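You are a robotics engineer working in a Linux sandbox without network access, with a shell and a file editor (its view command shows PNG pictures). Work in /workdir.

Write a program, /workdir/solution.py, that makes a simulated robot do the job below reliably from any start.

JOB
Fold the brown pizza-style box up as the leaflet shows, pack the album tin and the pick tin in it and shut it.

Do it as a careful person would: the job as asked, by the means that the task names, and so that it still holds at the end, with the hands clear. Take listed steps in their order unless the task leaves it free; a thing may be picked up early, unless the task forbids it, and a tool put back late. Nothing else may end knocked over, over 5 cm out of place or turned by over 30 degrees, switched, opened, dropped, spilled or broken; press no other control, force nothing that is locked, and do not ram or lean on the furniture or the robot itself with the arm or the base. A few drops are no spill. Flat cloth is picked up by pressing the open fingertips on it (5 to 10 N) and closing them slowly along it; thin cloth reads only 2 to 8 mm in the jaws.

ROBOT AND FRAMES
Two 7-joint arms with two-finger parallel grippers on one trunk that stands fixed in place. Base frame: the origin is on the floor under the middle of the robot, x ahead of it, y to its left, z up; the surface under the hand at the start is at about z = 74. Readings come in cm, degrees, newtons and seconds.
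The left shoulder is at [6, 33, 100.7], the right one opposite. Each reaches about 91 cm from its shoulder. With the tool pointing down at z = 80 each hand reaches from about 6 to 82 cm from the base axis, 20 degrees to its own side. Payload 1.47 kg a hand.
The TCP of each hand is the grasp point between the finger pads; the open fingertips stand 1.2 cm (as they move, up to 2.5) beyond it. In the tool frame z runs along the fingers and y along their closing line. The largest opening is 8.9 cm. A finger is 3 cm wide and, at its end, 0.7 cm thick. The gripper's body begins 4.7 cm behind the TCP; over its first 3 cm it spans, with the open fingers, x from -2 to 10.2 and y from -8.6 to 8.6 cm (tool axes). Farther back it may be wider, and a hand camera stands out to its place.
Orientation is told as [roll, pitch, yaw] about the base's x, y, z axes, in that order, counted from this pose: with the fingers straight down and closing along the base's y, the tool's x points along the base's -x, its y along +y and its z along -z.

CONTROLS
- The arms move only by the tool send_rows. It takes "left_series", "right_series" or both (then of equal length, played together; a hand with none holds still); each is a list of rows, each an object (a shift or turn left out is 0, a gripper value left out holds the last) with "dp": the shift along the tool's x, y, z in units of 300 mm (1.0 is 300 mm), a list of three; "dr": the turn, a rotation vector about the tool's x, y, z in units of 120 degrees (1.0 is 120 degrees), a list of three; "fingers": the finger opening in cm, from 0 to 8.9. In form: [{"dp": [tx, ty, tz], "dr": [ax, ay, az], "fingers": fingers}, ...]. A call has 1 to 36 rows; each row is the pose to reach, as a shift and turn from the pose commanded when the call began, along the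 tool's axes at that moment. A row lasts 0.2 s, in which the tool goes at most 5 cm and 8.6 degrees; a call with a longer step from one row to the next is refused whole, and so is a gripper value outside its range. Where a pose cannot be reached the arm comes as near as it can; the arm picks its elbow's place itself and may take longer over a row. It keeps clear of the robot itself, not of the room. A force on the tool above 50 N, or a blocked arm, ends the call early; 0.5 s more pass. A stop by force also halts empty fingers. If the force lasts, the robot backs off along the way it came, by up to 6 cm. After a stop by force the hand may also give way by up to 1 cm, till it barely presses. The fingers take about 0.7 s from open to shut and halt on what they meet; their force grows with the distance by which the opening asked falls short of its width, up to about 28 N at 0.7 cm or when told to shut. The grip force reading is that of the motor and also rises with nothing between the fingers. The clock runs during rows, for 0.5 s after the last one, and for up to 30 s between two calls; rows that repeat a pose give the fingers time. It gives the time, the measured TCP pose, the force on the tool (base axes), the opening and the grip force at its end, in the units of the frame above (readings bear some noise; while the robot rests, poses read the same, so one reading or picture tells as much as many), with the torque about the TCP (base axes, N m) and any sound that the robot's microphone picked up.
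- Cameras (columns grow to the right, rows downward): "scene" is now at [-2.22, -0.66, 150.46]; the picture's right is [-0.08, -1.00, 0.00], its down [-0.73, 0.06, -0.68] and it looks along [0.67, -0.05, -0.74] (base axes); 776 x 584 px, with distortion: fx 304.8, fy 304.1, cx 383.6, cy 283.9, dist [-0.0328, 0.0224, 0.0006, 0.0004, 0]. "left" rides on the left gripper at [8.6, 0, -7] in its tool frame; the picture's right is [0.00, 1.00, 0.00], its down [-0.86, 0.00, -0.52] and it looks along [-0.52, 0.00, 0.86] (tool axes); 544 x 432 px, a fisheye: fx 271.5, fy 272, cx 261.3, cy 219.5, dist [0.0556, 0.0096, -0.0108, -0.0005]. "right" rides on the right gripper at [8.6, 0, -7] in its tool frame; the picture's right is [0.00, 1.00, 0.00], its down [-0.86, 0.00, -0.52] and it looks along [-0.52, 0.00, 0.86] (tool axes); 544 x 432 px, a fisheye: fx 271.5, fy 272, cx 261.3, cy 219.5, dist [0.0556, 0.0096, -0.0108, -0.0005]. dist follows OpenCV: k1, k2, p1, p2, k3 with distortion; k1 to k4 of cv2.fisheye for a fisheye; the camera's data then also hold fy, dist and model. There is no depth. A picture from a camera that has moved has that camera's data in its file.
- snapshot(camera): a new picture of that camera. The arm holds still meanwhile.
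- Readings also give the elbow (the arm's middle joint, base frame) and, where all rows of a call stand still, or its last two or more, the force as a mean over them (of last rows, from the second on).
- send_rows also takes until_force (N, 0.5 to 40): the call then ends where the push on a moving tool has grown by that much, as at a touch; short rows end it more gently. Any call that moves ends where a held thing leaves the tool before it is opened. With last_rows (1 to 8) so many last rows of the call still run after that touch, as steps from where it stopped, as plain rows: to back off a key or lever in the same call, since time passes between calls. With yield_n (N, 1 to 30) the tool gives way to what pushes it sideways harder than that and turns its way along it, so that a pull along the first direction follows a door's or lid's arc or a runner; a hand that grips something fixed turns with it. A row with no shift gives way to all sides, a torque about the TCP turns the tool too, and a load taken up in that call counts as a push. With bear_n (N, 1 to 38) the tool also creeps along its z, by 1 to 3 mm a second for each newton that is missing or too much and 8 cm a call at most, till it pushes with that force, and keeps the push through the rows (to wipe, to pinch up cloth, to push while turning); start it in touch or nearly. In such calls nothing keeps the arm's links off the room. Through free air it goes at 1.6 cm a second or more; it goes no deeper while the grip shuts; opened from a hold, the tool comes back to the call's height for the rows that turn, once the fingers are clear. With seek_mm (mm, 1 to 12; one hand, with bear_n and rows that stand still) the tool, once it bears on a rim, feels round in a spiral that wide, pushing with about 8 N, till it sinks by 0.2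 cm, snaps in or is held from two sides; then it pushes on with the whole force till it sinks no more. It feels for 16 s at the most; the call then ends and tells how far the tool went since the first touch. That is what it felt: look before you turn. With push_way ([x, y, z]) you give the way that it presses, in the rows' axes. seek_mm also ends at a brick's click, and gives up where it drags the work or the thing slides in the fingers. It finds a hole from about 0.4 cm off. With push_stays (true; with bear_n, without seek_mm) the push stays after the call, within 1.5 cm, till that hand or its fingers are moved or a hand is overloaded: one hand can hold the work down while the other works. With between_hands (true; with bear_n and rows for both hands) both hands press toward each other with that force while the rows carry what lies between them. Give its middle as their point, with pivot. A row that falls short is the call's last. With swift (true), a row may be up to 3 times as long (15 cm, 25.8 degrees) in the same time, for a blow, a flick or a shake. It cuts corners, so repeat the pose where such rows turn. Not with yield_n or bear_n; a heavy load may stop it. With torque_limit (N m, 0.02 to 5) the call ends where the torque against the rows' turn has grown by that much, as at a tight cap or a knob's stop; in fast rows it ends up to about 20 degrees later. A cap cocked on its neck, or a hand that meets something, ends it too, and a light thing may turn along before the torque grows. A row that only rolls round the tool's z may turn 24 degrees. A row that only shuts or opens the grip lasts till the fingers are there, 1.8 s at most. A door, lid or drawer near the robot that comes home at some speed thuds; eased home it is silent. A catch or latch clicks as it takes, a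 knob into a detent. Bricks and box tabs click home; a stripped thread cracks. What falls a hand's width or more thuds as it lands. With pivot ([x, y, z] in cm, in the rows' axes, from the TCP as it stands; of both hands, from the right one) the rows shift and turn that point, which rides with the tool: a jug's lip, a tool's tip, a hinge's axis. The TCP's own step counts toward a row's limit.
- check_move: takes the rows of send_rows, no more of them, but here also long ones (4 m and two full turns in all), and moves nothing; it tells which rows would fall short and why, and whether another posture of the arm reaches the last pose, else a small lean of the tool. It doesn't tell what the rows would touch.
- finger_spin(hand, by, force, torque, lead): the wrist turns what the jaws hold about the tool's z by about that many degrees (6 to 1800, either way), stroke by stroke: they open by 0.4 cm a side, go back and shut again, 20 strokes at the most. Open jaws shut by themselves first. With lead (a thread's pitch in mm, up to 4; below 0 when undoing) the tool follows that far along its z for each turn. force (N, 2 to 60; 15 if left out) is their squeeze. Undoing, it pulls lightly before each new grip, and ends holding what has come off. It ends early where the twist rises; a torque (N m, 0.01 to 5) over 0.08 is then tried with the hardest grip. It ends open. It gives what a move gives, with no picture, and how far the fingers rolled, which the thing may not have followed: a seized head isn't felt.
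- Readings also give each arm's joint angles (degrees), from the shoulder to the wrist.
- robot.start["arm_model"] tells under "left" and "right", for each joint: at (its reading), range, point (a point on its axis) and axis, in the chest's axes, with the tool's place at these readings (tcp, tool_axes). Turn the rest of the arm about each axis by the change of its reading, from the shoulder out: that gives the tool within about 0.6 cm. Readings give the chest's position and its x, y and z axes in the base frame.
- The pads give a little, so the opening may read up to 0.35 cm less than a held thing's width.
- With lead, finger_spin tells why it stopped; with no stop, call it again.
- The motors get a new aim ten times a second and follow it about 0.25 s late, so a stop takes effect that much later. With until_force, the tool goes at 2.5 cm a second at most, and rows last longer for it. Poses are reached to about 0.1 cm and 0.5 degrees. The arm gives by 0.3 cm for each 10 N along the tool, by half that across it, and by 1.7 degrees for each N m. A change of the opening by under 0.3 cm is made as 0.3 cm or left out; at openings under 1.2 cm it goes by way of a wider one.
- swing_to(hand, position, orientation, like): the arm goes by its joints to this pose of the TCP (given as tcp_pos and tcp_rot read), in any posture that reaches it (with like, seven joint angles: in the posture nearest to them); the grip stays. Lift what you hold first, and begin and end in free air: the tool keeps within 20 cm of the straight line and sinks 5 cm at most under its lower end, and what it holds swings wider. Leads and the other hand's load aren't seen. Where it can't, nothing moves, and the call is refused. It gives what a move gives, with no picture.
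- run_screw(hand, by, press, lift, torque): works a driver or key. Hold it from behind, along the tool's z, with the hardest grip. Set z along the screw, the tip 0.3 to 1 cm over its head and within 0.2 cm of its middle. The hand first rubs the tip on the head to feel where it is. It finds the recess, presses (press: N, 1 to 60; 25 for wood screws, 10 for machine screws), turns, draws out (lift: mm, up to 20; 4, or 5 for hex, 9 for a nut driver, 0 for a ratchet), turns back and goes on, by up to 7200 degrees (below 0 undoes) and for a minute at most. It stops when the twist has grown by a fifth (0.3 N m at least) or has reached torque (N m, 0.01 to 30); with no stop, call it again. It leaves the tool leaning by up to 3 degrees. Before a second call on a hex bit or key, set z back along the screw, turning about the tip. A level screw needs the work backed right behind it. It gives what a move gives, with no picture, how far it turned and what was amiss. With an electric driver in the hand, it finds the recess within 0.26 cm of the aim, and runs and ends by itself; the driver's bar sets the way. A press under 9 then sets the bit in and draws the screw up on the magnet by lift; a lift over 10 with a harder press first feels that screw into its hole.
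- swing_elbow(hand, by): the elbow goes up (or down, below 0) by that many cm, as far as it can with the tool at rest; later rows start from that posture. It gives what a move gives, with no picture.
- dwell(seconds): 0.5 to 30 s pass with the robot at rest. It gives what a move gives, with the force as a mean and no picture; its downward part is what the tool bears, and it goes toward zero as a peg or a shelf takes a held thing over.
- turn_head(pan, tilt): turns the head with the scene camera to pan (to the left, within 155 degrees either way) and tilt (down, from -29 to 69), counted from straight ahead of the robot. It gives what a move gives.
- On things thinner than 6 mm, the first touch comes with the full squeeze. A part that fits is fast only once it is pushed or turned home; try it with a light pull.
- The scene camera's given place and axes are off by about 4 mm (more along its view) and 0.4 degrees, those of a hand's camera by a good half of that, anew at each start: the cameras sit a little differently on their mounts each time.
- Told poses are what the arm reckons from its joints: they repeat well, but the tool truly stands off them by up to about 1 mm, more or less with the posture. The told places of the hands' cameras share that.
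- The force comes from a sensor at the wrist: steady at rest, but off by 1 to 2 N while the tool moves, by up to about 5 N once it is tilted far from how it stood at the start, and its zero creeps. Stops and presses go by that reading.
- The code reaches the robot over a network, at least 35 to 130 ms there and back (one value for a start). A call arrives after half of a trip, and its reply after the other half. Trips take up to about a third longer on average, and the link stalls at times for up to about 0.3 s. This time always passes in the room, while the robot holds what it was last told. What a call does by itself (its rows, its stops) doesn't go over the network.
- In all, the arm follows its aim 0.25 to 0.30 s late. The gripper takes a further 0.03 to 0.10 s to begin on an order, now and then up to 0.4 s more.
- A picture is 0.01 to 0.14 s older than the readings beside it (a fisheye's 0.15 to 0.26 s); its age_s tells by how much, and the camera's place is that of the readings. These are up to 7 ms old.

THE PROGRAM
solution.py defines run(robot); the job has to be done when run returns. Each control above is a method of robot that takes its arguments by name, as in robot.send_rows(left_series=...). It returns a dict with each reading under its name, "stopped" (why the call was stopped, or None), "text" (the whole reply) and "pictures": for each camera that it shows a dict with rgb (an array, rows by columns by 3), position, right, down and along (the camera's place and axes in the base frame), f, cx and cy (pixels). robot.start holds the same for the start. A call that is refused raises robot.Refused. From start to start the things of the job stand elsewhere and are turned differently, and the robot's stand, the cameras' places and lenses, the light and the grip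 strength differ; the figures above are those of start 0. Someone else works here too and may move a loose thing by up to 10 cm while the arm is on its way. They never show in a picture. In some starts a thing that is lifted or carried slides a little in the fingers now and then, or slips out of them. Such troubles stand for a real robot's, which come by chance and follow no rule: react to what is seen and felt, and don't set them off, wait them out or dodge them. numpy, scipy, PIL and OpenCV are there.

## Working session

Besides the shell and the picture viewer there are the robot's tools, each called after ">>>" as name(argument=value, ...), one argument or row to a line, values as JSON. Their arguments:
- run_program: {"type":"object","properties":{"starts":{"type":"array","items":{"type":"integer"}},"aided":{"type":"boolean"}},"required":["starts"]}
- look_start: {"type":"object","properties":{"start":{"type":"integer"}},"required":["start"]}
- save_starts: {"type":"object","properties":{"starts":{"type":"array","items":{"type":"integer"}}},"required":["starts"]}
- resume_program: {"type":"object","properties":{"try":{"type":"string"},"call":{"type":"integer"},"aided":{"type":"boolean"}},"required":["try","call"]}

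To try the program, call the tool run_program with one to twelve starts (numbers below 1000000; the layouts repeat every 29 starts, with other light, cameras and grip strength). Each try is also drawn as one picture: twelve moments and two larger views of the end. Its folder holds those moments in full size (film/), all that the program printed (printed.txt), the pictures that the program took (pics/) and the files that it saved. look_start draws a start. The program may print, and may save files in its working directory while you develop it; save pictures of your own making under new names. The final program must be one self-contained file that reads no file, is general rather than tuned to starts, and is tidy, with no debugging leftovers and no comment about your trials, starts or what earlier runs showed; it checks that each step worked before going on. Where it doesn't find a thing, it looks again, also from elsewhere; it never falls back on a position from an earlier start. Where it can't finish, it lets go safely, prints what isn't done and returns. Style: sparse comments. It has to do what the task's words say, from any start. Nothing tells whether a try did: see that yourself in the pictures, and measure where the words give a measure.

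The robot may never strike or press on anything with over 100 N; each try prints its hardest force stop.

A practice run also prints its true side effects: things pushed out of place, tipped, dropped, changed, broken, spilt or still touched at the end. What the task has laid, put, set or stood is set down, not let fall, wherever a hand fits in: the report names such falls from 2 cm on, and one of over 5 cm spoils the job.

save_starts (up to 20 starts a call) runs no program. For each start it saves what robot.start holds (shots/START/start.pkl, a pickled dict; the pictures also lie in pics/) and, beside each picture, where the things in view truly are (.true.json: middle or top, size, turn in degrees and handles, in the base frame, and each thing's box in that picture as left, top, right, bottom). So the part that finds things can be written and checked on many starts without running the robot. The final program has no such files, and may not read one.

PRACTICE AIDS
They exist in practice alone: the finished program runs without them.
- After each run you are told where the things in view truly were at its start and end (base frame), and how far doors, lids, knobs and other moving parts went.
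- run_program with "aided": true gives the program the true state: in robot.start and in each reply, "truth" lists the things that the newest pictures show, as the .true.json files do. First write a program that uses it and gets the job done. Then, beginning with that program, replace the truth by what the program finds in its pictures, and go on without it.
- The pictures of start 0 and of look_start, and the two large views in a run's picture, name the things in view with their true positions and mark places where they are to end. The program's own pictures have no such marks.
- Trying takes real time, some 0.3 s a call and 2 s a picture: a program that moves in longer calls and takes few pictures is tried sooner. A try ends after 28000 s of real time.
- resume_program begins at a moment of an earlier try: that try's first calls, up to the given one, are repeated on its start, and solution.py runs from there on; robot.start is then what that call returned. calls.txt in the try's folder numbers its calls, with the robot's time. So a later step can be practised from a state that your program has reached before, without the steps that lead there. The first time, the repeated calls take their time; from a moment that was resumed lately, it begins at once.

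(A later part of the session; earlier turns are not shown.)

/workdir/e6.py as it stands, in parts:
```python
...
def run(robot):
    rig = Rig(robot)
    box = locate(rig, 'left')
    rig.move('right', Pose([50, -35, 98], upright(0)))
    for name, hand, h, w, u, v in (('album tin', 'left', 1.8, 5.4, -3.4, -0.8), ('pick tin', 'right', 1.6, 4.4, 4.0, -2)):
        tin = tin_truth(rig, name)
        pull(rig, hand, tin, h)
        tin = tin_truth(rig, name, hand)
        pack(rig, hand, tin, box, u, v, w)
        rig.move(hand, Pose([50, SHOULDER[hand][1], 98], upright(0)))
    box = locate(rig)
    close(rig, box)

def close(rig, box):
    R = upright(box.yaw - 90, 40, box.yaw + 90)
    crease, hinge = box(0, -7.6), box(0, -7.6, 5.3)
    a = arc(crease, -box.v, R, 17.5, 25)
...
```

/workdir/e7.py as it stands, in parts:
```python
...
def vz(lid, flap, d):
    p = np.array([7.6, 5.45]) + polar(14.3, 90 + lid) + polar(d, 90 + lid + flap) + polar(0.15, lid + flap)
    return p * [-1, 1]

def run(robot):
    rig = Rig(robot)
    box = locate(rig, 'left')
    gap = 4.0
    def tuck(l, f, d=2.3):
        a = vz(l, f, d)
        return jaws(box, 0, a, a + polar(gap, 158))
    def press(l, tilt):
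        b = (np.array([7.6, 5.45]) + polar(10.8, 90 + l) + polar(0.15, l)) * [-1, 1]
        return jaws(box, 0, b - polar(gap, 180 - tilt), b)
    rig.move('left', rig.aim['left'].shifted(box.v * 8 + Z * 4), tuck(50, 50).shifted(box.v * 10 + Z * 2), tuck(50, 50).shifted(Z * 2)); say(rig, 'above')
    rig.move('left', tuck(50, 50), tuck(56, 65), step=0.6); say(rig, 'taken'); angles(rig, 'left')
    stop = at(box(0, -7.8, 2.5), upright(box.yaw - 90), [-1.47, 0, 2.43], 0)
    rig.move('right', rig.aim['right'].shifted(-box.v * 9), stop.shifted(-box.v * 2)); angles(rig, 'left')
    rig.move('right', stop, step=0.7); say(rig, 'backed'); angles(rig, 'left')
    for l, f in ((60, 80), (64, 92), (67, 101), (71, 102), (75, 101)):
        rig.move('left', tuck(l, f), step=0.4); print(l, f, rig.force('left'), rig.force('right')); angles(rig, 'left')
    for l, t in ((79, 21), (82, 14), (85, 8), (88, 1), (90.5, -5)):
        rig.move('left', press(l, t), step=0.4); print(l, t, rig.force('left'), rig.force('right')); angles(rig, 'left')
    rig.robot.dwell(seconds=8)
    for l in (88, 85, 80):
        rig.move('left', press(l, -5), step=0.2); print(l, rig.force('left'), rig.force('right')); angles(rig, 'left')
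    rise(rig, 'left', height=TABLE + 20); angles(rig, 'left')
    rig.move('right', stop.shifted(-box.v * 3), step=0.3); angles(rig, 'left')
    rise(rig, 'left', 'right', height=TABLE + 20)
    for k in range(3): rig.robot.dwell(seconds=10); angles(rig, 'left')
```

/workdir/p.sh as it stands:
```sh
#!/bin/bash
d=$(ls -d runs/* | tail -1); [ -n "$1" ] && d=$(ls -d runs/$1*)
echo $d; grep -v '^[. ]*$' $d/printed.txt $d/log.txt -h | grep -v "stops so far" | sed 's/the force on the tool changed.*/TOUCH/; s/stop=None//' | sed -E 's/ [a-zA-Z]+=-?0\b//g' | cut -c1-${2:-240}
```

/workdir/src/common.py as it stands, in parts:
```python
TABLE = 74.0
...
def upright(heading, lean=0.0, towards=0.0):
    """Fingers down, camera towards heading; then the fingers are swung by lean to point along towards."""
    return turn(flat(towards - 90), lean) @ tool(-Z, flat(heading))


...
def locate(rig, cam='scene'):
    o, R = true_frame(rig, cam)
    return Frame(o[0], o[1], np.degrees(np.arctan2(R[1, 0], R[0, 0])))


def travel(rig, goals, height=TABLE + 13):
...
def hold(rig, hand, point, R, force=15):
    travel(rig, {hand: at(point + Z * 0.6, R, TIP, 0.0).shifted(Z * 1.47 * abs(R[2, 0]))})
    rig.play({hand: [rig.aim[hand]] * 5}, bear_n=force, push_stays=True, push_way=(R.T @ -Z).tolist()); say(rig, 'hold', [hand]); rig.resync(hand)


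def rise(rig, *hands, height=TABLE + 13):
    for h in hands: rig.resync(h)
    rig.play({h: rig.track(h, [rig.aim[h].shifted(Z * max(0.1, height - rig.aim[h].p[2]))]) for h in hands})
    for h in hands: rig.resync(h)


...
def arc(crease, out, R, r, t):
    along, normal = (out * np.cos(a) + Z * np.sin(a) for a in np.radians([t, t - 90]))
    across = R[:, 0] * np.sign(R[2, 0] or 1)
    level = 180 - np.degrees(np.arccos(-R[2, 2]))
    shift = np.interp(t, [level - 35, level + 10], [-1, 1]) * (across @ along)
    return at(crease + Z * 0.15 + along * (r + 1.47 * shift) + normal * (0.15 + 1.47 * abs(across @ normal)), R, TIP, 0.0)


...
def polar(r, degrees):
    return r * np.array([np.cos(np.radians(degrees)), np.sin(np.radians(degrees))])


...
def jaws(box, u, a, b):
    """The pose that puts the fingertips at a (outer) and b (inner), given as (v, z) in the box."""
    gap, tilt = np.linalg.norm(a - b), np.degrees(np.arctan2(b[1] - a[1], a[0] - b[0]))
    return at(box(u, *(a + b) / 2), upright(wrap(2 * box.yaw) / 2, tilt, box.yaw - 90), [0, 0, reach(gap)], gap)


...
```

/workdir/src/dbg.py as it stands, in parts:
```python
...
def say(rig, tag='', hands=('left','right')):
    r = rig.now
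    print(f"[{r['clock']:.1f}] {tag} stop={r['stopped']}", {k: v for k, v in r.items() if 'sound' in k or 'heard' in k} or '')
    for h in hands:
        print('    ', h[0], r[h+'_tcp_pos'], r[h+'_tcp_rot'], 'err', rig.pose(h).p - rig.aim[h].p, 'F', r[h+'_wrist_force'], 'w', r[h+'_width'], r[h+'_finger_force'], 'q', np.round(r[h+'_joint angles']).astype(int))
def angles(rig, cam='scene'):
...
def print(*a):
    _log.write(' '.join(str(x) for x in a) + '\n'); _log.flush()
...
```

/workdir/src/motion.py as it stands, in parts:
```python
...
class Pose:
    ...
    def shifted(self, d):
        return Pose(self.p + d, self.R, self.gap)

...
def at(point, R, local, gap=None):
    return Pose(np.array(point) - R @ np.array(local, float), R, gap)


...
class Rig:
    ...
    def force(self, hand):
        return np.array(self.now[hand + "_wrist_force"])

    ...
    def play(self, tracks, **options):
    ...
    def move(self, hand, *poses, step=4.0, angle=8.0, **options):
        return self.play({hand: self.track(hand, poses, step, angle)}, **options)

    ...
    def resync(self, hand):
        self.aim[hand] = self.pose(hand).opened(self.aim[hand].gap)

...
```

```bash
cd /workdir && ./p.sh | sed 's/ FW=90//; s/ IW=9[0-9]//; s/ WT=8[0-9]//'
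```

```text
runs/038_start0
   TRUTH BOX [55.3, 14.4, 74.1] 171.0 t0 BW=72 FLAP=50 LID=4 lbe=92 llw=92 ls=89 rbe=94 rlw=92 rs=89
[554.2] above  
     l [56.13, 19.02, 93.3] [21.8, -0.1, 170.9] err [ 0.08 -0.01 -0.06] F [-0.6, 0.3, -0.8] w 4.01 0.0 q [ 22  12 -17 109  29  63 -17]
     r [53.02, 0.55, 87.32] [-0.5, -40.1, 79.4] err [0. 0. 0.] F [1.6, -1.4, 0.3] w 0.0 23.0 q [ 155  -29 -121  125   28   16   99]
[556.3] taken  
     l [56.2, 19.65, 89.33] [22.0, -0.1, 170.9] err [ 0.05 -0.03 -0.03] F [-0.7, 0.2, -0.8] w 4.01 0.1 q [ 24  16 -19 112  32  59 -22]
     r [53.02, 0.54, 87.32] [-0.5, -40.1, 79.4] err [ 0.   -0.01  0.  ] F [1.3, -1.6, 0.7] w 0.0 22.5 q [ 155  -29 -121  125   28   16   99]
   TRUTH BOX [55.4, 14.8, 74.1] 171.0 t0 BW=71 FLAP=50 LID=4 lbe=92 llw=92 ls=89 rbe=94 rlw=92 rs=89
   TRUTH BOX [57.5, 29.6, 74.1] 171.0 t0 BW=35 FLAP=60 lbe=91 llw=92 ls=89 rbe=94 rlw=92 rs=89
[560.7] backed  
     l [56.2, 19.65, 89.37] [21.9, -0.1, 170.9] err [ 0.05 -0.03  0.01] F [-0.5, 0.2, -0.7] w 4.01 0.0 q [ 24  16 -19 112  32  59 -22]
     r [53.82, 5.24, 78.89] [0.0, -0.2, 80.8] err [-0.   -0.01 -0.04] F [1.2, -1.7, 1.3] w 0.0 22.3 q [ 175  -61 -118   88  -57   67  168]
   TRUTH BOX [57.9, 31.4, 74.1] 171.0 t0 BW=35 FLAP=60 lbe=91 llw=92 ls=89 rbe=94 rlw=92 rs=89
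60 80 [-0.4  0.2 -0.6] [ 1.3 -1.7  1.4]
   TRUTH BOX [57.9, 31.5, 74.1] 171.0 t0 BW=35 FLAP=60 lbe=91 llw=92 ls=89 rbe=94 rlw=92 rs=89
64 92 [-0.6  0.1 -0.5] [ 1.5 -1.6  1.1]
   TRUTH BOX [57.9, 31.5, 74.1] 171.0 t0 BW=35 FLAP=60 lbe=91 llw=92 ls=89 rbe=94 rlw=92 rs=89
67 101 [-0.7  0.4 -0.7] [ 1.6 -1.4  1.2]
   TRUTH BOX [57.9, 31.5, 74.1] 171.0 t0 BW=35 FLAP=60 lbe=91 llw=92 ls=89 rbe=94 rlw=92 rs=89
71 102 [-1.   0.1 -0.6] [ 1.5 -1.6  1.3]
   TRUTH BOX [57.9, 31.5, 74.1] 171.0 t0 BW=35 FLAP=60 lbe=91 llw=92 ls=89 rbe=94 rlw=92 rs=89
75 101 [-0.6  0.2 -0.8] [ 1.4 -1.6  1.2]
   TRUTH BOX [57.9, 31.5, 74.1] 171.0 t0 BW=35 FLAP=60 lbe=91 llw=92 ls=89 rbe=94 rlw=92 rs=89
79 21 [-0.9  0.  -0.7] [ 1.8 -1.4  1.2]
   TRUTH BOX [57.9, 31.5, 74.1] 171.0 t0 BW=35 FLAP=60 lbe=91 llw=92 ls=89 rbe=94 rlw=92 rs=89
82 14 [-0.5  0.1 -0.6] [ 1.4 -1.8  1.4]
   TRUTH BOX [57.9, 31.5, 74.1] 171.0 t0 BW=35 FLAP=60 lbe=91 llw=92 ls=89 rbe=94 rlw=92 rs=89
85 8 [-0.5  0.  -0.4] [ 1.4 -1.8  1.5]
   TRUTH BOX [57.9, 31.5, 74.1] 171.0 t0 BW=35 FLAP=60 lbe=91 llw=92 ls=89 rbe=94 rlw=92 rs=89
88 1 [-1.2 -0.2 -0.4] [ 1.8 -1.4  0.9]
   TRUTH BOX [57.9, 31.6, 74.1] 171.0 t0 BW=35 FLAP=59 lbe=91 llw=92 ls=89 rbe=94 rlw=92 rs=89
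90.5 -5 [-0.5  0.5 -0.2] [ 1.9 -1.3  0.9]
   TRUTH BOX [57.9, 31.6, 74.1] 171.0 t0 BW=35 FLAP=59 lbe=91 llw=92 ls=89 rbe=94 rlw=92 rs=89
88 [-0.6  0.1 -0.4] [ 1.5 -1.5  1.1]
   TRUTH BOX [57.9, 31.6, 74.1] 171.0 t0 BW=35 FLAP=59 lbe=91 llw=92 ls=89 rbe=94 rlw=92 rs=89
85 [-0.4 -0.1 -0.4] [ 1.7 -1.6  0.9]
   TRUTH BOX [57.9, 31.6, 74.1] 171.0 t0 BW=35 FLAP=59 lbe=91 llw=92 ls=89 rbe=94 rlw=92 rs=89
80 [-0.4  0.  -0.3] [ 1.5 -1.7  1.1]
   TRUTH BOX [57.9, 31.6, 74.1] 171.0 t0 BW=35 FLAP=59 lbe=91 llw=92 ls=89 rbe=94 rlw=92 rs=89
   TRUTH BOX [57.9, 31.6, 74.1] 171.0 t0 BW=35 FLAP=58 lbe=91 llw=92 ls=89 rbe=94 rlw=92 rs=89
   TRUTH BOX [57.6, 28.9, 74.1] 171.0 t0 BW=35 FLAP=55 lbe=91 llw=92 ls=89 rbe=94 rlw=92 rs=89
   TRUTH BOX [56.4, 21.4, 74.1] 171.0 t0 BW=57 FLAP=41 LID=2 lbe=91 llw=92 ls=89 rbe=94 rlw=92 rs=89
   TRUTH BOX [56.4, 21.4, 74.1] 171.0 t0 BW=57 FLAP=41 LID=2 lbe=91 llw=92 ls=89 rbe=94 rlw=92 rs=89
   TRUTH BOX [56.4, 21.4, 74.1] 171.0 t0 BW=57 FLAP=41 LID=2 lbe=91 llw=92 ls=89 rbe=94 rlw=92 rs=89
```

```bash
cd /workdir && python3 - <<'E'
s=open('e7.py').read()
s=s.replace("""    gap = 4.0
""","""    rig.move('right', Pose([50, -35, 98], upright(0)))
    R = upright(box.yaw - 90, 40, box.yaw + 90)
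    crease, hinge = box(0, -7.6), box(0, -7.6, 5.3)
    a = arc(crease, -box.v, R, 17.5, 25)
    travel(rig, {'right': a.shifted(-box.v * 7)}, TABLE + 20)
    L = upright(box.yaw + 90, 45, box.yaw - 90)
    hold(rig, 'left', box(0, 7.35 - 1.04, 5.4), L, 10)
    rig.move('right', a, *[arc(crease, -box.v, R, 17.5, t) for t in range(30, 91, 10)], step=2); angles(rig, 'left')
    rig.move('right', *[arc(hinge, -box.v, R, 12.2 - t / 13, 90 + t) for t in range(10, 51, 10)], step=1); say(rig, 'half'); angles(rig, 'left')
    rig.resync('left')
    rig.move('left', rig.aim['left'].shifted(Z * 1 + box.v * 3), step=1); say(rig, 'alone'); angles(rig, 'left')
    gap = 4.0
""")
open('e7.py','w').write(s)
E
cat src/motion.py src/dbg.py src/common.py e7.py > solution.py
```

```text
(no output)
```

>>> resume_program(
  try="036_start0",
  call=297,
  aided=true,
)

```text
start 0: the program ran to its end; ended at 568 s after 56 calls; force stops 0; side effects: none; picture: runs/039_start0/film.png
truly, at the start (base frame, cm): brown pizza-style box middle [61.2, -7.5, 74.1], turned -179.0 degrees; album tin middle [82.6, 0.3, 74.9], turned -102.0 degrees; brown pizza-style box inside top [61.2, -7.6, 74.3], turned -179.0 degrees; pick tin middle [81.2, -20.4, 74.8], turned 120.0 degrees; brown pizza-style box right lid wing middle [50.7, -28.1, 74.1], turned to 0.0 degrees (shut 90.0, open 0.0); brown pizza-style box right back ear middle [49.5, -17.9, 74.1], turned to 0.0 degrees (shut 90.0, open 0.0); brown pizza-style box right front ear middle [49.2, 2.6, 74.1], turned to -0.0 degrees (shut 90.0, open 0.0); brown pizza-style box lid middle [61.4, -27.6, 74.1], turned to 0.0 degrees (shut 90.0, open 0.0); brown pizza-style box inner wall middle [61.0, 8.8, 74.1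], turned to -0.0 degrees (shut 90.0, open 0.0); brown pizza-style box wall top middle [61.0, 5.8, 74.1], turned to -0.0 degrees (shut 90.0, open 0.0); brown pizza-style box lid flap middle [61.5, -36.9, 74.1], turned to 0.0 degrees (shut 90.0, open 0.0); brown pizza-style box front wall middle [61.0, 2.9, 74.1], turned to -0.0 degrees (shut 90.0, open 0.0); brown pizza-style box back wall middle [61.3, -17.8, 74.1], turned to -0.0 degrees (shut 90.0, open 0.0); brown pizza-style box right side middle [49.3, -7.6, 74.1], turned to -0.0 degrees (shut 90.0, open 0.0); brown pizza-style box left lid wing middle [72.1, -27.8, 74.1], turned to 0.0 degrees (shut 90.0, open 0.0); brown pizza-style box left front ear middle [72.8, 2.9, 74.1], turned to -0.0 degrees (shut 90.0, open 0.0)
truly, at the end (base frame, cm): brown pizza-style box middle [53.7, 0.5, 74.1], turned -180.0 degrees; album tin middle [82.6, 0.3, 74.9], turned -102.0 degrees; pick tin middle [81.2, -20.4, 74.8], turned 120.0 degrees; brown pizza-style box wall top middle [53.7, 7.8, 79.5], turned to 82.1 degrees (shut 90.0, open 0.0); brown pizza-style box lid middle [53.7, -0.2, 79.3], turned to 93.5 degrees (shut 90.0, open 0.0); brown pizza-style box lid flap middle [53.7, 7.0, 76.9], turned to 86.3 degrees (shut 90.0, open 0.0); brown pizza-style box inner wall middle [53.7, 7.4, 76.9], turned to 97.1 degrees (shut 90.0, open 0.0); brown pizza-style box front wall middle [53.7, 8.1, 76.8], turned to 89.5 degrees (shut 90.0, open 0.0); brown pizza-style box back wall middle [53.7, -7.3, 76.8], turned to 87.7 degrees (shut 90.0, open 0.0); brown pizza-style box left lid wing middle [62.3, 0.0, 77.3], turned to 92.0 degrees (shut 90.0, open 0.0); brown pizza-style box right side middle [44.6, 0.5, 76.8],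 turned to 91.4 degrees (shut 90.0, open 0.0); brown pizza-style box left side middle [62.8, 0.5, 76.8], turned to 91.4 degrees (shut 90.0, open 0.0); mallet stick middle [75.8, 27.6, 75.9], turned -90.0 degrees; mallet stick middle [75.8, 32.5, 75.9], turned -90.0 degrees; stick rest middle [75.8, 30.0, 75.0], turned -90.0 degrees; mallet head middle [69.8, 39.5, 75.1], turned 90.0 degrees
truly, parts that move: brown pizza-style box right lid wing turns from 90 (shut) to 0 (open) degrees: 0 at the start, 0 to 94.5 on the way, 91.7 at the end; brown pizza-style box right back ear turns from 90 (shut) to 0 (open) degrees: 0 at the start, 0 to 99.8 on the way, 90.4 at the end; brown pizza-style box right front ear turns from 90 (shut) to 0 (open) degrees: -0 at the start, -0 to -0 on the way, -0 at the end; brown pizza-style box lid turns from 90 (shut) to 0 (open) degrees: 0 at the start, 0 to 93.5 on the way, 93.5 at the end; brown pizza-style box inner wall turns from 90 (shut) to 0 (open) degrees: -0 at the start, -0 to 97.6 on the way, 97.1 at the end; brown pizza-style box wall top turns from 90 (shut) to 0 (open) degrees: -0 at the start, -0 to 82.1 on the way, 82.1 at the end; brown pizza-style box lid flap turns from 90 (shut) to 0 (open) degrees: 0 at the start, 0 to 130.3 on the way, 86.3 at the end; brown pizza-style box front wall turns from 90 (shut) to 0 (open) degrees: -0 at the start, -0 to 90.3 on the way, 89.5 at the end
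```

```bash
cd /workdir && ./p.sh | sed 's/ FW=90//; s/ IW=9[0-9]//; s/ WT=8[0-9]//'
```

```text
runs/039_start0
   TRUTH BOX [53.5, -0.1, 74.1] 180.0 t0 BW=40 FLAP=50 lbe=92 llw=92 ls=89 rbe=95 rlw=92 rs=89
[485.4] hold  
     l [53.6, 7.74, 82.44] [0.5, -45.4, -90.6] err [ 0.1  -0.2  -0.33] F [-6.2, 1.8, 11.7] w 0.0 21.6 q [ 11  23   4 120  67  47  52]
   TRUTH BOX [53.6, -0.1, 74.2] 180.0 t0 BW=87 FLAP=50 LID=5 lbe=92 llw=92 ls=89 rbe=95 rlw=92 rs=89
[492.4] half  
     l [53.63, 7.84, 82.43] [0.7, -45.3, -90.7] err [ 0.03  0.1  -0.01] F [-4.4, 1.2, 10.8] w 0.0 22.2 q [ 11  23   4 120  67  47  52]
     r [53.45, -2.31, 87.34] [0.2, -39.8, 90.0] err [-0.05  0.04  0.  ] F [1.1, -2.3, 1.4] w 0.0 22.2 q [ 42  20 -21 116  64  49  66]
   TRUTH BOX [53.6, -0.1, 74.2] 180.0 t0 BW=90 FLAP=50 LID=50 lbe=92 llw=92 ls=89 rbe=95 rlw=92 rs=89
[494.0] alone  
     l [53.53, 10.94, 82.83] [0.2, -45.0, -90.1] err [-0.1  0.1 -0.6] F [-1.2, 0.4, -1.6] w 0.0 22.8 q [  9  21   2 122  65  49  51]
     r [53.44, -2.29, 87.31] [0.2, -39.9, 90.1] err [-0.06  0.06 -0.03] F [1.1, -1.6, 1.4] w 0.0 21.8 q [ 42  20 -21 116  64  49  66]
   TRUTH BOX [53.6, 1.0, 74.1] -180.0 t0 BW=90 FLAP=50 LID=46 lbe=92 llw=92 ls=89 rbe=95 rlw=92 rs=89
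[498.8] above  
     l [53.94, 5.49, 92.72] [20.8, -0.3, -179.0] err [ 0.44  0.9  -0.64] F [0.8, 14.9, 0.1] w 4.28 8.7 q [ 16  12   8 112  23  49  11]
     r [53.85, -3.35, 87.86] [0.0, -40.3, 89.5] err [ 0.35 -1.    0.52] F [-2.8, -16.1, 10.7] w 0.0 22.5 q [ 41  19 -22 116  64  50  66]
[501.5] taken  
     l [54.14, 5.85, 91.0] [23.5, 0.3, -179.6] err [0.64 0.6  1.64] F [-8.6, 17.0, 31.8] w 4.73 22.4 q [ 14  14   9 114  27  46   5]
     r [53.8, -2.88, 87.58] [0.0, -40.0, 89.4] err [ 0.3  -0.53  0.24] F [3.9, -7.0, 3.0] w 0.0 22.0 q [ 41  20 -21 116  64  50  66]
   TRUTH BOX [54.2, 2.2, 74.1] -180.0 t0 BW=76 FLAP=66 LID=57 lbe=94 llw=92 ls=90 rbe=96 rlw=93 rs=90
   TRUTH BOX [54.3, 0.6, 74.1] -180.0 t0 BW=79 FLAP=60 LID=58 lbe=97 llw=92 ls=90 rbe=98 rlw=93 rs=91
[505.1] backed  
     l [54.21, 5.47, 90.28] [22.8, 0.7, -179.4] err [0.71 0.22 0.92] F [2.2, 7.7, 17.0] w 4.32 11.4 q [ 15  14   9 114  26  44   6]
     r [53.45, -9.97, 78.89] [0.5, -0.2, 89.7] err [-0.05 -0.6  -0.04] F [-0.6, -9.5, 2.3] w 0.0 22.0 q [ 57  30 -33 114  24  44 100]
   TRUTH BOX [54.3, 0.3, 74.1] -180.0 t0 BW=80 FLAP=57 LID=58 lbe=98 llw=92 ls=91 rbe=100 rlw=93 rs=91
60 80 [-4.5 17.  28.4] [ 1.4 -9.2  2. ]
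   TRUTH BOX [54.4, 0.2, 74.1] 180.0 t0 BW=82 FLAP=55 LID=60 lbe=99 llw=93 ls=92 rbe=100 rlw=93 rs=92
64 92 [0.4 0.2 2.1] [ 1.4 -0.9  0.4]
   TRUTH BOX [53.6, 1.3, 75.2] -180.0 t8 BW=84 FLAP=130 LID=60 lbe=92 lfe=90 llw=92 rbe=99 rlw=94 rs=92
67 101 [-0.5  3.3  1. ] [ 1.4 -3.9  0.5]
   TRUTH BOX [53.6, 0.0, 74.1] -180.0 t0 BW=90 FLAP=102 LID=70 lbe=92 llw=92 ls=91 rbe=95 rlw=92 rs=91
71 102 [-0.7  2.2  0.3] [ 1.5 -3.5  0.4]
   TRUTH BOX [53.6, 0.0, 74.1] -180.0 t0 BW=90 FLAP=102 LID=71 lbe=92 llw=92 ls=91 rbe=95 rlw=92 rs=91
75 101 [-0.6  2.2  0.3] [ 1.2 -3.1  0.3]
   TRUTH BOX [53.6, -0.1, 74.1] -180.0 t0 BW=90 FLAP=98 LID=76 lbe=92 llw=92 ls=91 rbe=95 rlw=92 rs=91
79 21 [-0.8  1.4  0.4] [ 1.4 -2.1  0.5]
   TRUTH BOX [53.6, 0.0, 74.1] -180.0 t0 BW=90 FLAP=97 LID=79 lbe=92 llw=92 ls=91 rbe=95 rlw=92 rs=91
82 14 [-0.5  0.1  0. ] [ 1.5 -0.9  0.6]
   TRUTH BOX [53.6, 0.3, 74.1] -180.0 t0 BW=87 FLAP=93 LID=85 lbe=92 llw=92 ls=91 rbe=94 rlw=92 rs=91
85 8 [-0.2  0.4  0.6] [ 1.5 -1.   0.7]
   TRUTH BOX [53.7, 0.4, 74.1] -180.0 t0 BW=87 FLAP=91 LID=88 lbe=90 llw=92 ls=91 rbe=91 rlw=92 rs=91
88 1 [-0.4  0.4  0.1] [ 1.5 -1.1  0.7]
   TRUTH BOX [53.7, 0.5, 74.1] -180.0 t0 BW=88 FLAP=89 LID=91 lbe=90 llw=92 ls=91 rbe=91 rlw=92 rs=91
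90.5 -5 [-0.3  0.4  0.3] [ 1.6 -1.2  0.5]
   TRUTH BOX [53.7, 0.5, 74.1] -180.0 t0 BW=88 FLAP=86 LID=94 lbe=90 llw=92 ls=91 rbe=90 rlw=92 rs=91
88 [-0.5  0.2 -0.3] [ 1.6 -1.2  0.3]
   TRUTH BOX [53.7, 0.5, 74.1] -180.0 t0 BW=88 FLAP=86 LID=94 lbe=90 lfe=90 llw=92 rbe=90 rlw=92 rs=91
85 [-0.8  0.  -0.3] [ 1.6 -1.3  0.5]
   TRUTH BOX [53.7, 0.5, 74.1] -180.0 t0 BW=88 FLAP=86 LID=94 lbe=90 llw=92 ls=91 rbe=90 rlw=92 rs=91
80 [-0.7  0.3 -0.4] [ 1.6 -1.3  0.5]
   TRUTH BOX [53.7, 0.5, 74.1] -180.0 t0 BW=88 FLAP=86 LID=94 lbe=90 llw=92 ls=91 rbe=90 rlw=92 rs=91
   TRUTH BOX [53.7, 0.5, 74.1] -180.0 t0 BW=88 FLAP=86 LID=94 lbe=90 llw=92 ls=91 rbe=90 rlw=92 rs=91
   TRUTH BOX [53.7, 0.5, 74.1] -180.0 t0 BW=88 FLAP=86 LID=94 lbe=90 llw=92 ls=91 rbe=90 rlw=92 rs=91
   TRUTH BOX [53.7, 0.5, 74.1] -180.0 t0 BW=88 FLAP=86 LID=94 lbe=90 llw=92 ls=91 rbe=90 rlw=92 rs=91
   TRUTH BOX [53.7, 0.5, 74.1] -180.0 t0 BW=88 FLAP=86 LID=94 lbe=90 llw=92 ls=91 rbe=90 rlw=92 rs=91
   TRUTH BOX [53.7, 0.5, 74.1] -180.0 t0 BW=88 FLAP=86 LID=94 lbe=90 llw=92 ls=91 rbe=90 rlw=92 rs=91
```

```bash
cd /workdir && python3 - <<'E'
s=open('e7.py').read()
i=s.index('def run(robot)')
s=s[:i]+'''
def run(robot):
    rig = Rig(robot)
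    box = locate(rig, 'left')
    rig.move('right', Pose([50, -35, 98], upright(0)))
    R = upright(box.yaw - 90, 40, box.yaw + 90)
    crease, hinge = box(0, -7.6), box(0, -7.6, 5.3)
    a = arc(crease, -box.v, R, 17.5, 25)
    travel(rig, {'right': a.shifted(-box.v * 7)}, TABLE + 20)
    L = upright(box.yaw + 90, 55, box.yaw - 90)
    hold(rig, 'left', box(0, 7.35 - 0.84, 5.4), L, 8)
    rig.move('right', a, *[arc(crease, -box.v, R, 17.5, t) for t in range(30, 91, 10)], step=2); angles(rig, 'left')
    rig.move('right', *[arc(hinge, -box.v, R, 12.2 - t / 40, 90 + t) for t in range(8, 59, 10)], step=1); say(rig, 'half'); angles(rig, 'left')
    rig.resync('left')
    rig.move('left', rig.aim['left'].shifted(Z * 1 + box.v * 1), rig.aim['left'].shifted(Z * 2 + box.v * 7), step=1.5); say(rig, 'alone'); angles(rig, 'left')
    def tuck(l, f, gap=4.0, d=2.3):
        a = vz(l, f, d)
        return jaws(box, 0, a, a + polar(max(gap, 0.01), 158))
    def press(l, tilt):
        b = (np.array([7.6, 5.45]) + polar(10.8, 90 + l) + polar(0.15, l)) * [-1, 1]
        return jaws(box, 0, b - polar(4.0, 180 - tilt), b)
    q = tuck(58, 50, 0)
    rig.move('left', q.shifted(box.v * 9 + Z * 4), q.shifted(Z * 4)); say(rig, 'above'); angles(rig, 'left')
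    rig.move('left', q, tuck(62, 65, 0), step=0.8); say(rig, 'taken'); angles(rig, 'left')
    stop = at(box(0, -7.8, 2.5), upright(box.yaw - 90), [-1.47, 0, 2.43], 0)
    rig.move('right', rig.aim['right'].shifted(-box.v * 11), stop.shifted(-box.v * 2)); angles(rig, 'left')
    rig.move('right', stop, step=0.7); say(rig, 'backed'); angles(rig, 'left')
    rig.play({'left': [tuck(63, 65 + 4 * g, g) for g in np.arange(0.4, 4.01, 0.4)]}); angles(rig, 'left')
    for l, f in ((64, 92), (67, 101), (71, 102), (75, 101)):
        rig.move('left', tuck(l, f), step=0.4); print(l, f, rig.force('left'), rig.force('right'), rig.now.get('heard')); angles(rig, 'left')
    for l, t in ((79, 21), (82, 14), (84, 8), (86, 3), (88, 0)):
        rig.move('left', press(l, t), step=0.4); print(l, t, rig.force('left'), rig.force('right'), rig.now.get('heard')); angles(rig, 'left')
    rig.robot.dwell(seconds=4)
    for l in (85, 80):
        rig.move('left', press(l, 0), step=0.2); print(l, rig.force('left'), rig.force('right')); angles(rig, 'left')
    rise(rig, 'left', height=TABLE + 20); angles(rig, 'left')
    rig.move('right', stop.shifted(-box.v * 3), step=0.3); angles(rig, 'left')
    rise(rig, 'left', 'right', height=TABLE + 20)
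    for k in range(2): rig.robot.dwell(seconds=10); angles(rig, 'left')
'''
open('e7.py','w').write(s)
E
cat src/motion.py src/dbg.py src/common.py e7.py > solution.py
```

```text
(no output)
```

>>> resume_program(
  try="036_start0",
  call=297,
  aided=true,
)

```text
start 0: the program ran to its end; ended at 553 s after 53 calls; force stops 0; side effects: none; picture: runs/040_start0/film.png
truly, at the start (base frame, cm): brown pizza-style box middle [61.2, -7.5, 74.1], turned -179.0 degrees; album tin middle [82.6, 0.3, 74.9], turned -102.0 degrees; brown pizza-style box inside top [61.2, -7.6, 74.3], turned -179.0 degrees; pick tin middle [81.2, -20.4, 74.8], turned 120.0 degrees; brown pizza-style box right lid wing middle [50.7, -28.1, 74.1], turned to 0.0 degrees (shut 90.0, open 0.0); brown pizza-style box right back ear middle [49.5, -17.9, 74.1], turned to 0.0 degrees (shut 90.0, open 0.0); brown pizza-style box right front ear middle [49.2, 2.6, 74.1], turned to -0.0 degrees (shut 90.0, open 0.0); brown pizza-style box lid middle [61.4, -27.6, 74.1], turned to 0.0 degrees (shut 90.0, open 0.0); brown pizza-style box inner wall middle [61.0, 8.8, 74.1], turned to -0.0 degrees (shut 90.0, open 0.0); brown pizza-style box wall top middle [61.0, 5.8, 74.1], turned to -0.0 degrees (shut 90.0, open 0.0); brown pizza-style box lid flap middle [61.5, -36.9, 74.1], turned to 0.0 degrees (shut 90.0, open 0.0); brown pizza-style box front wall middle [61.0, 2.9, 74.1], turned to -0.0 degrees (shut 90.0, open 0.0); brown pizza-style box back wall middle [61.3, -17.8, 74.1], turned to -0.0 degrees (shut 90.0, open 0.0); brown pizza-style box right side middle [49.3, -7.6, 74.1], turned to -0.0 degrees (shut 90.0, open 0.0); brown pizza-style box left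 lid wing middle [72.1, -27.8, 74.1], turned to 0.0 degrees (shut 90.0, open 0.0); brown pizza-style box left front ear middle [72.8, 2.9, 74.1], turned to -0.0 degrees (shut 90.0, open 0.0)
truly, at the end (base frame, cm): brown pizza-style box middle [53.5, 0.2, 74.1], turned 180.0 degrees; album tin middle [82.6, 0.3, 74.9], turned -102.0 degrees; pick tin middle [81.2, -20.4, 74.8], turned 120.0 degrees; brown pizza-style box wall top middle [53.6, 7.5, 79.5], turned to 83.9 degrees (shut 90.0, open 0.0); brown pizza-style box lid middle [53.5, -0.4, 79.5], turned to 90.9 degrees (shut 90.0, open 0.0); brown pizza-style box lid flap middle [53.6, 6.8, 77.3], turned to 88.8 degrees (shut 90.0, open 0.0); brown pizza-style box inner wall middle [53.6, 7.2, 76.9], turned to 95.5 degrees (shut 90.0, open 0.0); brown pizza-style box front wall middle [53.6, 7.9, 76.8], turned to 89.5 degrees (shut 90.0, open 0.0); brown pizza-style box back wall middle [53.5, -7.5, 76.8], turned to 88.9 degrees (shut 90.0, open 0.0); brown pizza-style box left back ear middle [59.7, -7.2, 76.8], turned to 89.5 degrees (shut 90.0, open 0.0); brown pizza-style box right lid wing middle [44.9, 0.0, 77.5], turned to 90.9 degrees (shut 90.0, open 0.0); brown pizza-style box left lid wing middle [62.2, -0.1, 77.5], turned to 91.1 degrees (shut 90.0, open 0.0); brown pizza-style box right side middle [44.4, 0.3, 76.8], turned to 89.2 degrees (shut 90.0, open 0.0); brown pizza-style box left side middle [62.7, 0.1, 76.8], turned to 89.2 degrees (shut 90.0, open 0.0); mallet stick middle [75.8, 27.6, 75.9], turned -90.0 degrees; mallet stick middle [75.8, 32.5, 75.9], turned -90.0 degrees
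truly, parts that move: brown pizza-style box right lid wing turns from 90 (shut) to 0 (open) degrees: 0 at the start, 0 to 91.9 on the way, 90.9 at the end; brown pizza-style box right back ear turns from 90 (shut) to 0 (open) degrees: 0 at the start, 0 to 94.7 on the way, 89.5 at the end; brown pizza-style box right front ear turns from 90 (shut) to 0 (open) degrees: -0 at the start, -0 to -0 on the way, -0 at the end; brown pizza-style box lid turns from 90 (shut) to 0 (open) degrees: 0 at the start, -0.1 to 90.9 on the way, 90.9 at the end; brown pizza-style box inner wall turns from 90 (shut) to 0 (open) degrees: -0 at the start, -0 to 97.6 on the way, 95.5 at the end; brown pizza-style box wall top turns from 90 (shut) to 0 (open) degrees: -0 at the start, -0 to 83.9 on the way, 83.9 at the end; brown pizza-style box lid flap turns from 90 (shut) to 0 (open) degrees: 0 at the start, 0 to 99.4 on the way, 88.8 at the end; brown pizza-style box front wall turns from 90 (shut) to 0 (open) degrees: -0 at the start, -0 to 90.3 on the way, 89.5 at the end
```

```bash
cd /workdir && ./p.sh | sed 's/ FW=90//; s/ IW=9[0-9]//; s/ WT=8[0-9]//; s/TRUTH BOX//'
```

```text
runs/040_start0
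    [53.5, -0.1, 74.1] 180.0 t0 BW=40 FLAP=50 lbe=92 llw=92 ls=89 rbe=95 rlw=92 rs=89
[485.0] hold  
     l [53.52, 8.26, 82.28] [0.3, -55.2, -90.3] err [ 0.02 -0.16 -0.33] F [-4.5, 1.8, 8.8] w 0.0 21.6 q [  6  26   5 120  75  54  42]
    [53.6, -0.1, 74.2] 180.0 t0 BW=87 FLAP=50 LID=5 lbe=92 llw=92 ls=89 rbe=95 rlw=92 rs=89
[493.0] half  
     l [53.56, 8.34, 82.27] [0.6, -55.2, -90.4] err [ 0.04  0.08 -0.01] F [-2.5, 1.4, 7.8] w 0.0 22.2 q [  6  26   5 120  75  54  42]
     r [53.42, 0.86, 88.01] [0.5, -40.0, 90.0] err [-0.08  0.08 -0.02] F [0.7, -1.7, 1.2] w 0.0 22.2 q [ 44  21 -20 113  65  48  70]
    [53.6, -0.1, 74.1] 180.0 t0 BW=90 FLAP=50 LID=58 lbe=92 llw=92 ls=89 rbe=95 rlw=92 rs=89
[495.6] alone  
     l [53.5, 15.31, 83.89] [0.2, -54.8, -90.0] err [-0.06 -0.03 -0.38] F [-1.2, 0.6, -1.7] w 0.0 22.9 q [  0  22   1 122  68  61  42]
     r [53.47, 0.81, 88.01] [0.5, -40.0, 89.9] err [-0.03  0.03 -0.02] F [1.3, -1.4, 1.3] w 0.0 22.4 q [ 44  21 -20 113  65  48  70]
    [53.6, -0.1, 74.1] 180.0 t0 BW=90 FLAP=50 LID=58 lbe=92 llw=92 ls=89 rbe=95 rlw=92 rs=89
[499.2] above  
     l [53.57, 7.55, 92.35] [21.6, -0.3, -179.9] err [ 0.07 -0.02 -0.37] F [-0.6, 0.3, -0.5] w 0.0 23.2 q [ 14  11   8 115  25  49   6]
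     r [53.47, 0.82, 88.0] [0.4, -40.0, 89.9] err [-0.03  0.04 -0.03] F [1.4, -1.1, 1.1] w 0.0 22.5 q [ 44  21 -20 113  65  48  70]
    [53.6, 0.2, 74.1] 180.0 t0 BW=90 FLAP=50 LID=57 lbe=92 llw=92 ls=89 rbe=95 rlw=92 rs=89
[501.2] taken  
     l [53.53, 7.7, 86.77] [21.7, -0.2, -180.0] err [ 0.03 -0.06 -0.38] F [-0.9, 0.5, 0.2] w 0.0 22.9 q [ 13  16   9 118  27  42   2]
     r [53.47, 0.82, 87.97] [0.5, -40.0, 89.9] err [-0.03  0.04 -0.06] F [1.4, -1.0, 0.3] w 0.0 22.6 q [ 44  21 -20 113  65  48  70]
    [53.6, -0.5, 74.1] 180.0 t0 BW=90 FLAP=53 LID=65 lfe=90 llw=92 ls=89 rbe=94 rlw=92 rs=89
    [53.6, -0.7, 74.1] 180.0 t0 BW=90 FLAP=53 LID=65 lbe=92 lfe=90 llw=92 rbe=94 rlw=92 rs=89
[504.8] backed  
     l [53.57, 7.85, 86.87] [21.7, -0.2, -179.9] err [ 0.07  0.09 -0.28] F [-0.5, 2.6, 0.7] w 0.0 23.2 q [ 13  16   9 118  27  42   2]
     r [53.45, -9.51, 78.9] [0.3, 0.1, 89.8] err [-0.05 -0.14 -0.03] F [1.5, -4.5, 1.5] w 0.0 21.8 q [ 57  30 -33 113  24  44 100]
    [53.6, -0.1, 74.1] 180.0 t0 BW=90 FLAP=65 LID=64 lbe=92 lfe=90 llw=92 rbe=94 rlw=92 rs=89
    [53.7, -0.1, 74.1] 179.0 t0 BW=88 FLAP=89 LID=60 lbe=92 lfe=90 llw=92 rbe=94 rlw=92 rs=89
64 92 [-1.3  4.2  2. ] [ 2.2 -5.5  0.4] None
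    [53.7, 0.0, 74.1] 179.0 t0 BW=88 FLAP=90 LID=55 lbe=92 lfe=90 llw=92 rbe=94 rlw=92 rs=89
67 101 [-1.8  7.9  4.4] [ 1.4 -8.5  1.1] None
    [53.7, 0.0, 74.1] 179.0 t0 BW=85 FLAP=89 LID=61 lbe=92 lfe=90 llw=92 rbe=94 rlw=92 rs=89
71 102 [-1.5  8.8  4.6] [ 1.2 -9.4  1.1] None
    [53.7, 0.0, 74.1] 179.0 t0 BW=84 FLAP=89 LID=65 lbe=92 lfe=90 llw=92 rbe=92 rlw=92 rs=89
75 101 [-0.8  8.3  3.2] [ 1.5 -9.3  0.9] None
    [53.7, 0.0, 74.1] 179.0 t0 BW=85 FLAP=87 LID=68 lbe=89 lfe=90 llw=92 rbe=89 rlw=92 rs=89
79 21 [-1.4 10.2  4.3] [ 1.7 -9.2  1. ] None
    [53.8, -0.1, 74.1] 179.0 t0 BW=85 FLAP=86 LID=70 lbe=89 lfe=90 llw=92 rbe=89 rlw=92 rs=89
82 14 [-0.8 13.   5.6] [  1.6 -12.2   1.5] None
    [53.8, -0.3, 74.1] 179.0 t0 BW=85 FLAP=79 LID=71 lbe=89 lfe=90 llw=92 rbe=89 rlw=91 rs=89
84 8 [-1.1 15.1  6.1] [  1.  -14.    2.1] None
    [53.8, -0.4, 74.4] 179.0 t2 BW=86 FLAP=75 LID=74 lbe=89 lfe=90 llw=91 rbe=89 rlw=91 rs=89
86 3 [-1.5  3.4  2.2] [ 2.  -4.   0.6] None
    [53.6, 0.0, 74.1] 180.0 t0 BW=90 FLAP=98 LID=74 lbe=90 lfe=90 llw=91 rbe=90 rlw=91 rs=89
88 0 [-1.9  2.9  4.5] [ 1.9 -4.2  0.5] None
    [53.6, 0.0, 74.1] 180.0 t0 BW=89 FLAP=96 LID=81 lbe=90 lfe=90 llw=91 rbe=90 rlw=91 rs=89
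85 [-0.9 -0.2 -0.7] [ 1.5 -1.   0.5]
    [53.5, 0.2, 74.1] 180.0 t0 BW=89 FLAP=89 LID=91 lbe=90 lfe=90 llw=91 rbe=90 rlw=91 rs=89
80 [-0.6  0.3 -0.3] [ 1.5 -1.   0.5]
    [53.5, 0.2, 74.1] 180.0 t0 BW=89 FLAP=89 LID=91 lbe=90 lfe=90 llw=91 rbe=90 rlw=91 rs=89
    [53.5, 0.2, 74.1] 180.0 t0 BW=89 FLAP=89 LID=91 lbe=90 llw=91 ls=89 rbe=90 rlw=91 rs=89
    [53.5, 0.2, 74.1] 180.0 t0 BW=89 FLAP=89 LID=91 lbe=90 llw=91 ls=89 rbe=90 rlw=91 rs=89
    [53.5, 0.2, 74.1] 180.0 t0 BW=89 FLAP=89 LID=91 lbe=90 llw=91 ls=89 rbe=90 rlw=91 rs=89
    [53.5, 0.2, 74.1] 180.0 t0 BW=89 FLAP=89 LID=91 lbe=90 llw=91 ls=89 rbe=90 rlw=91 rs=89
```

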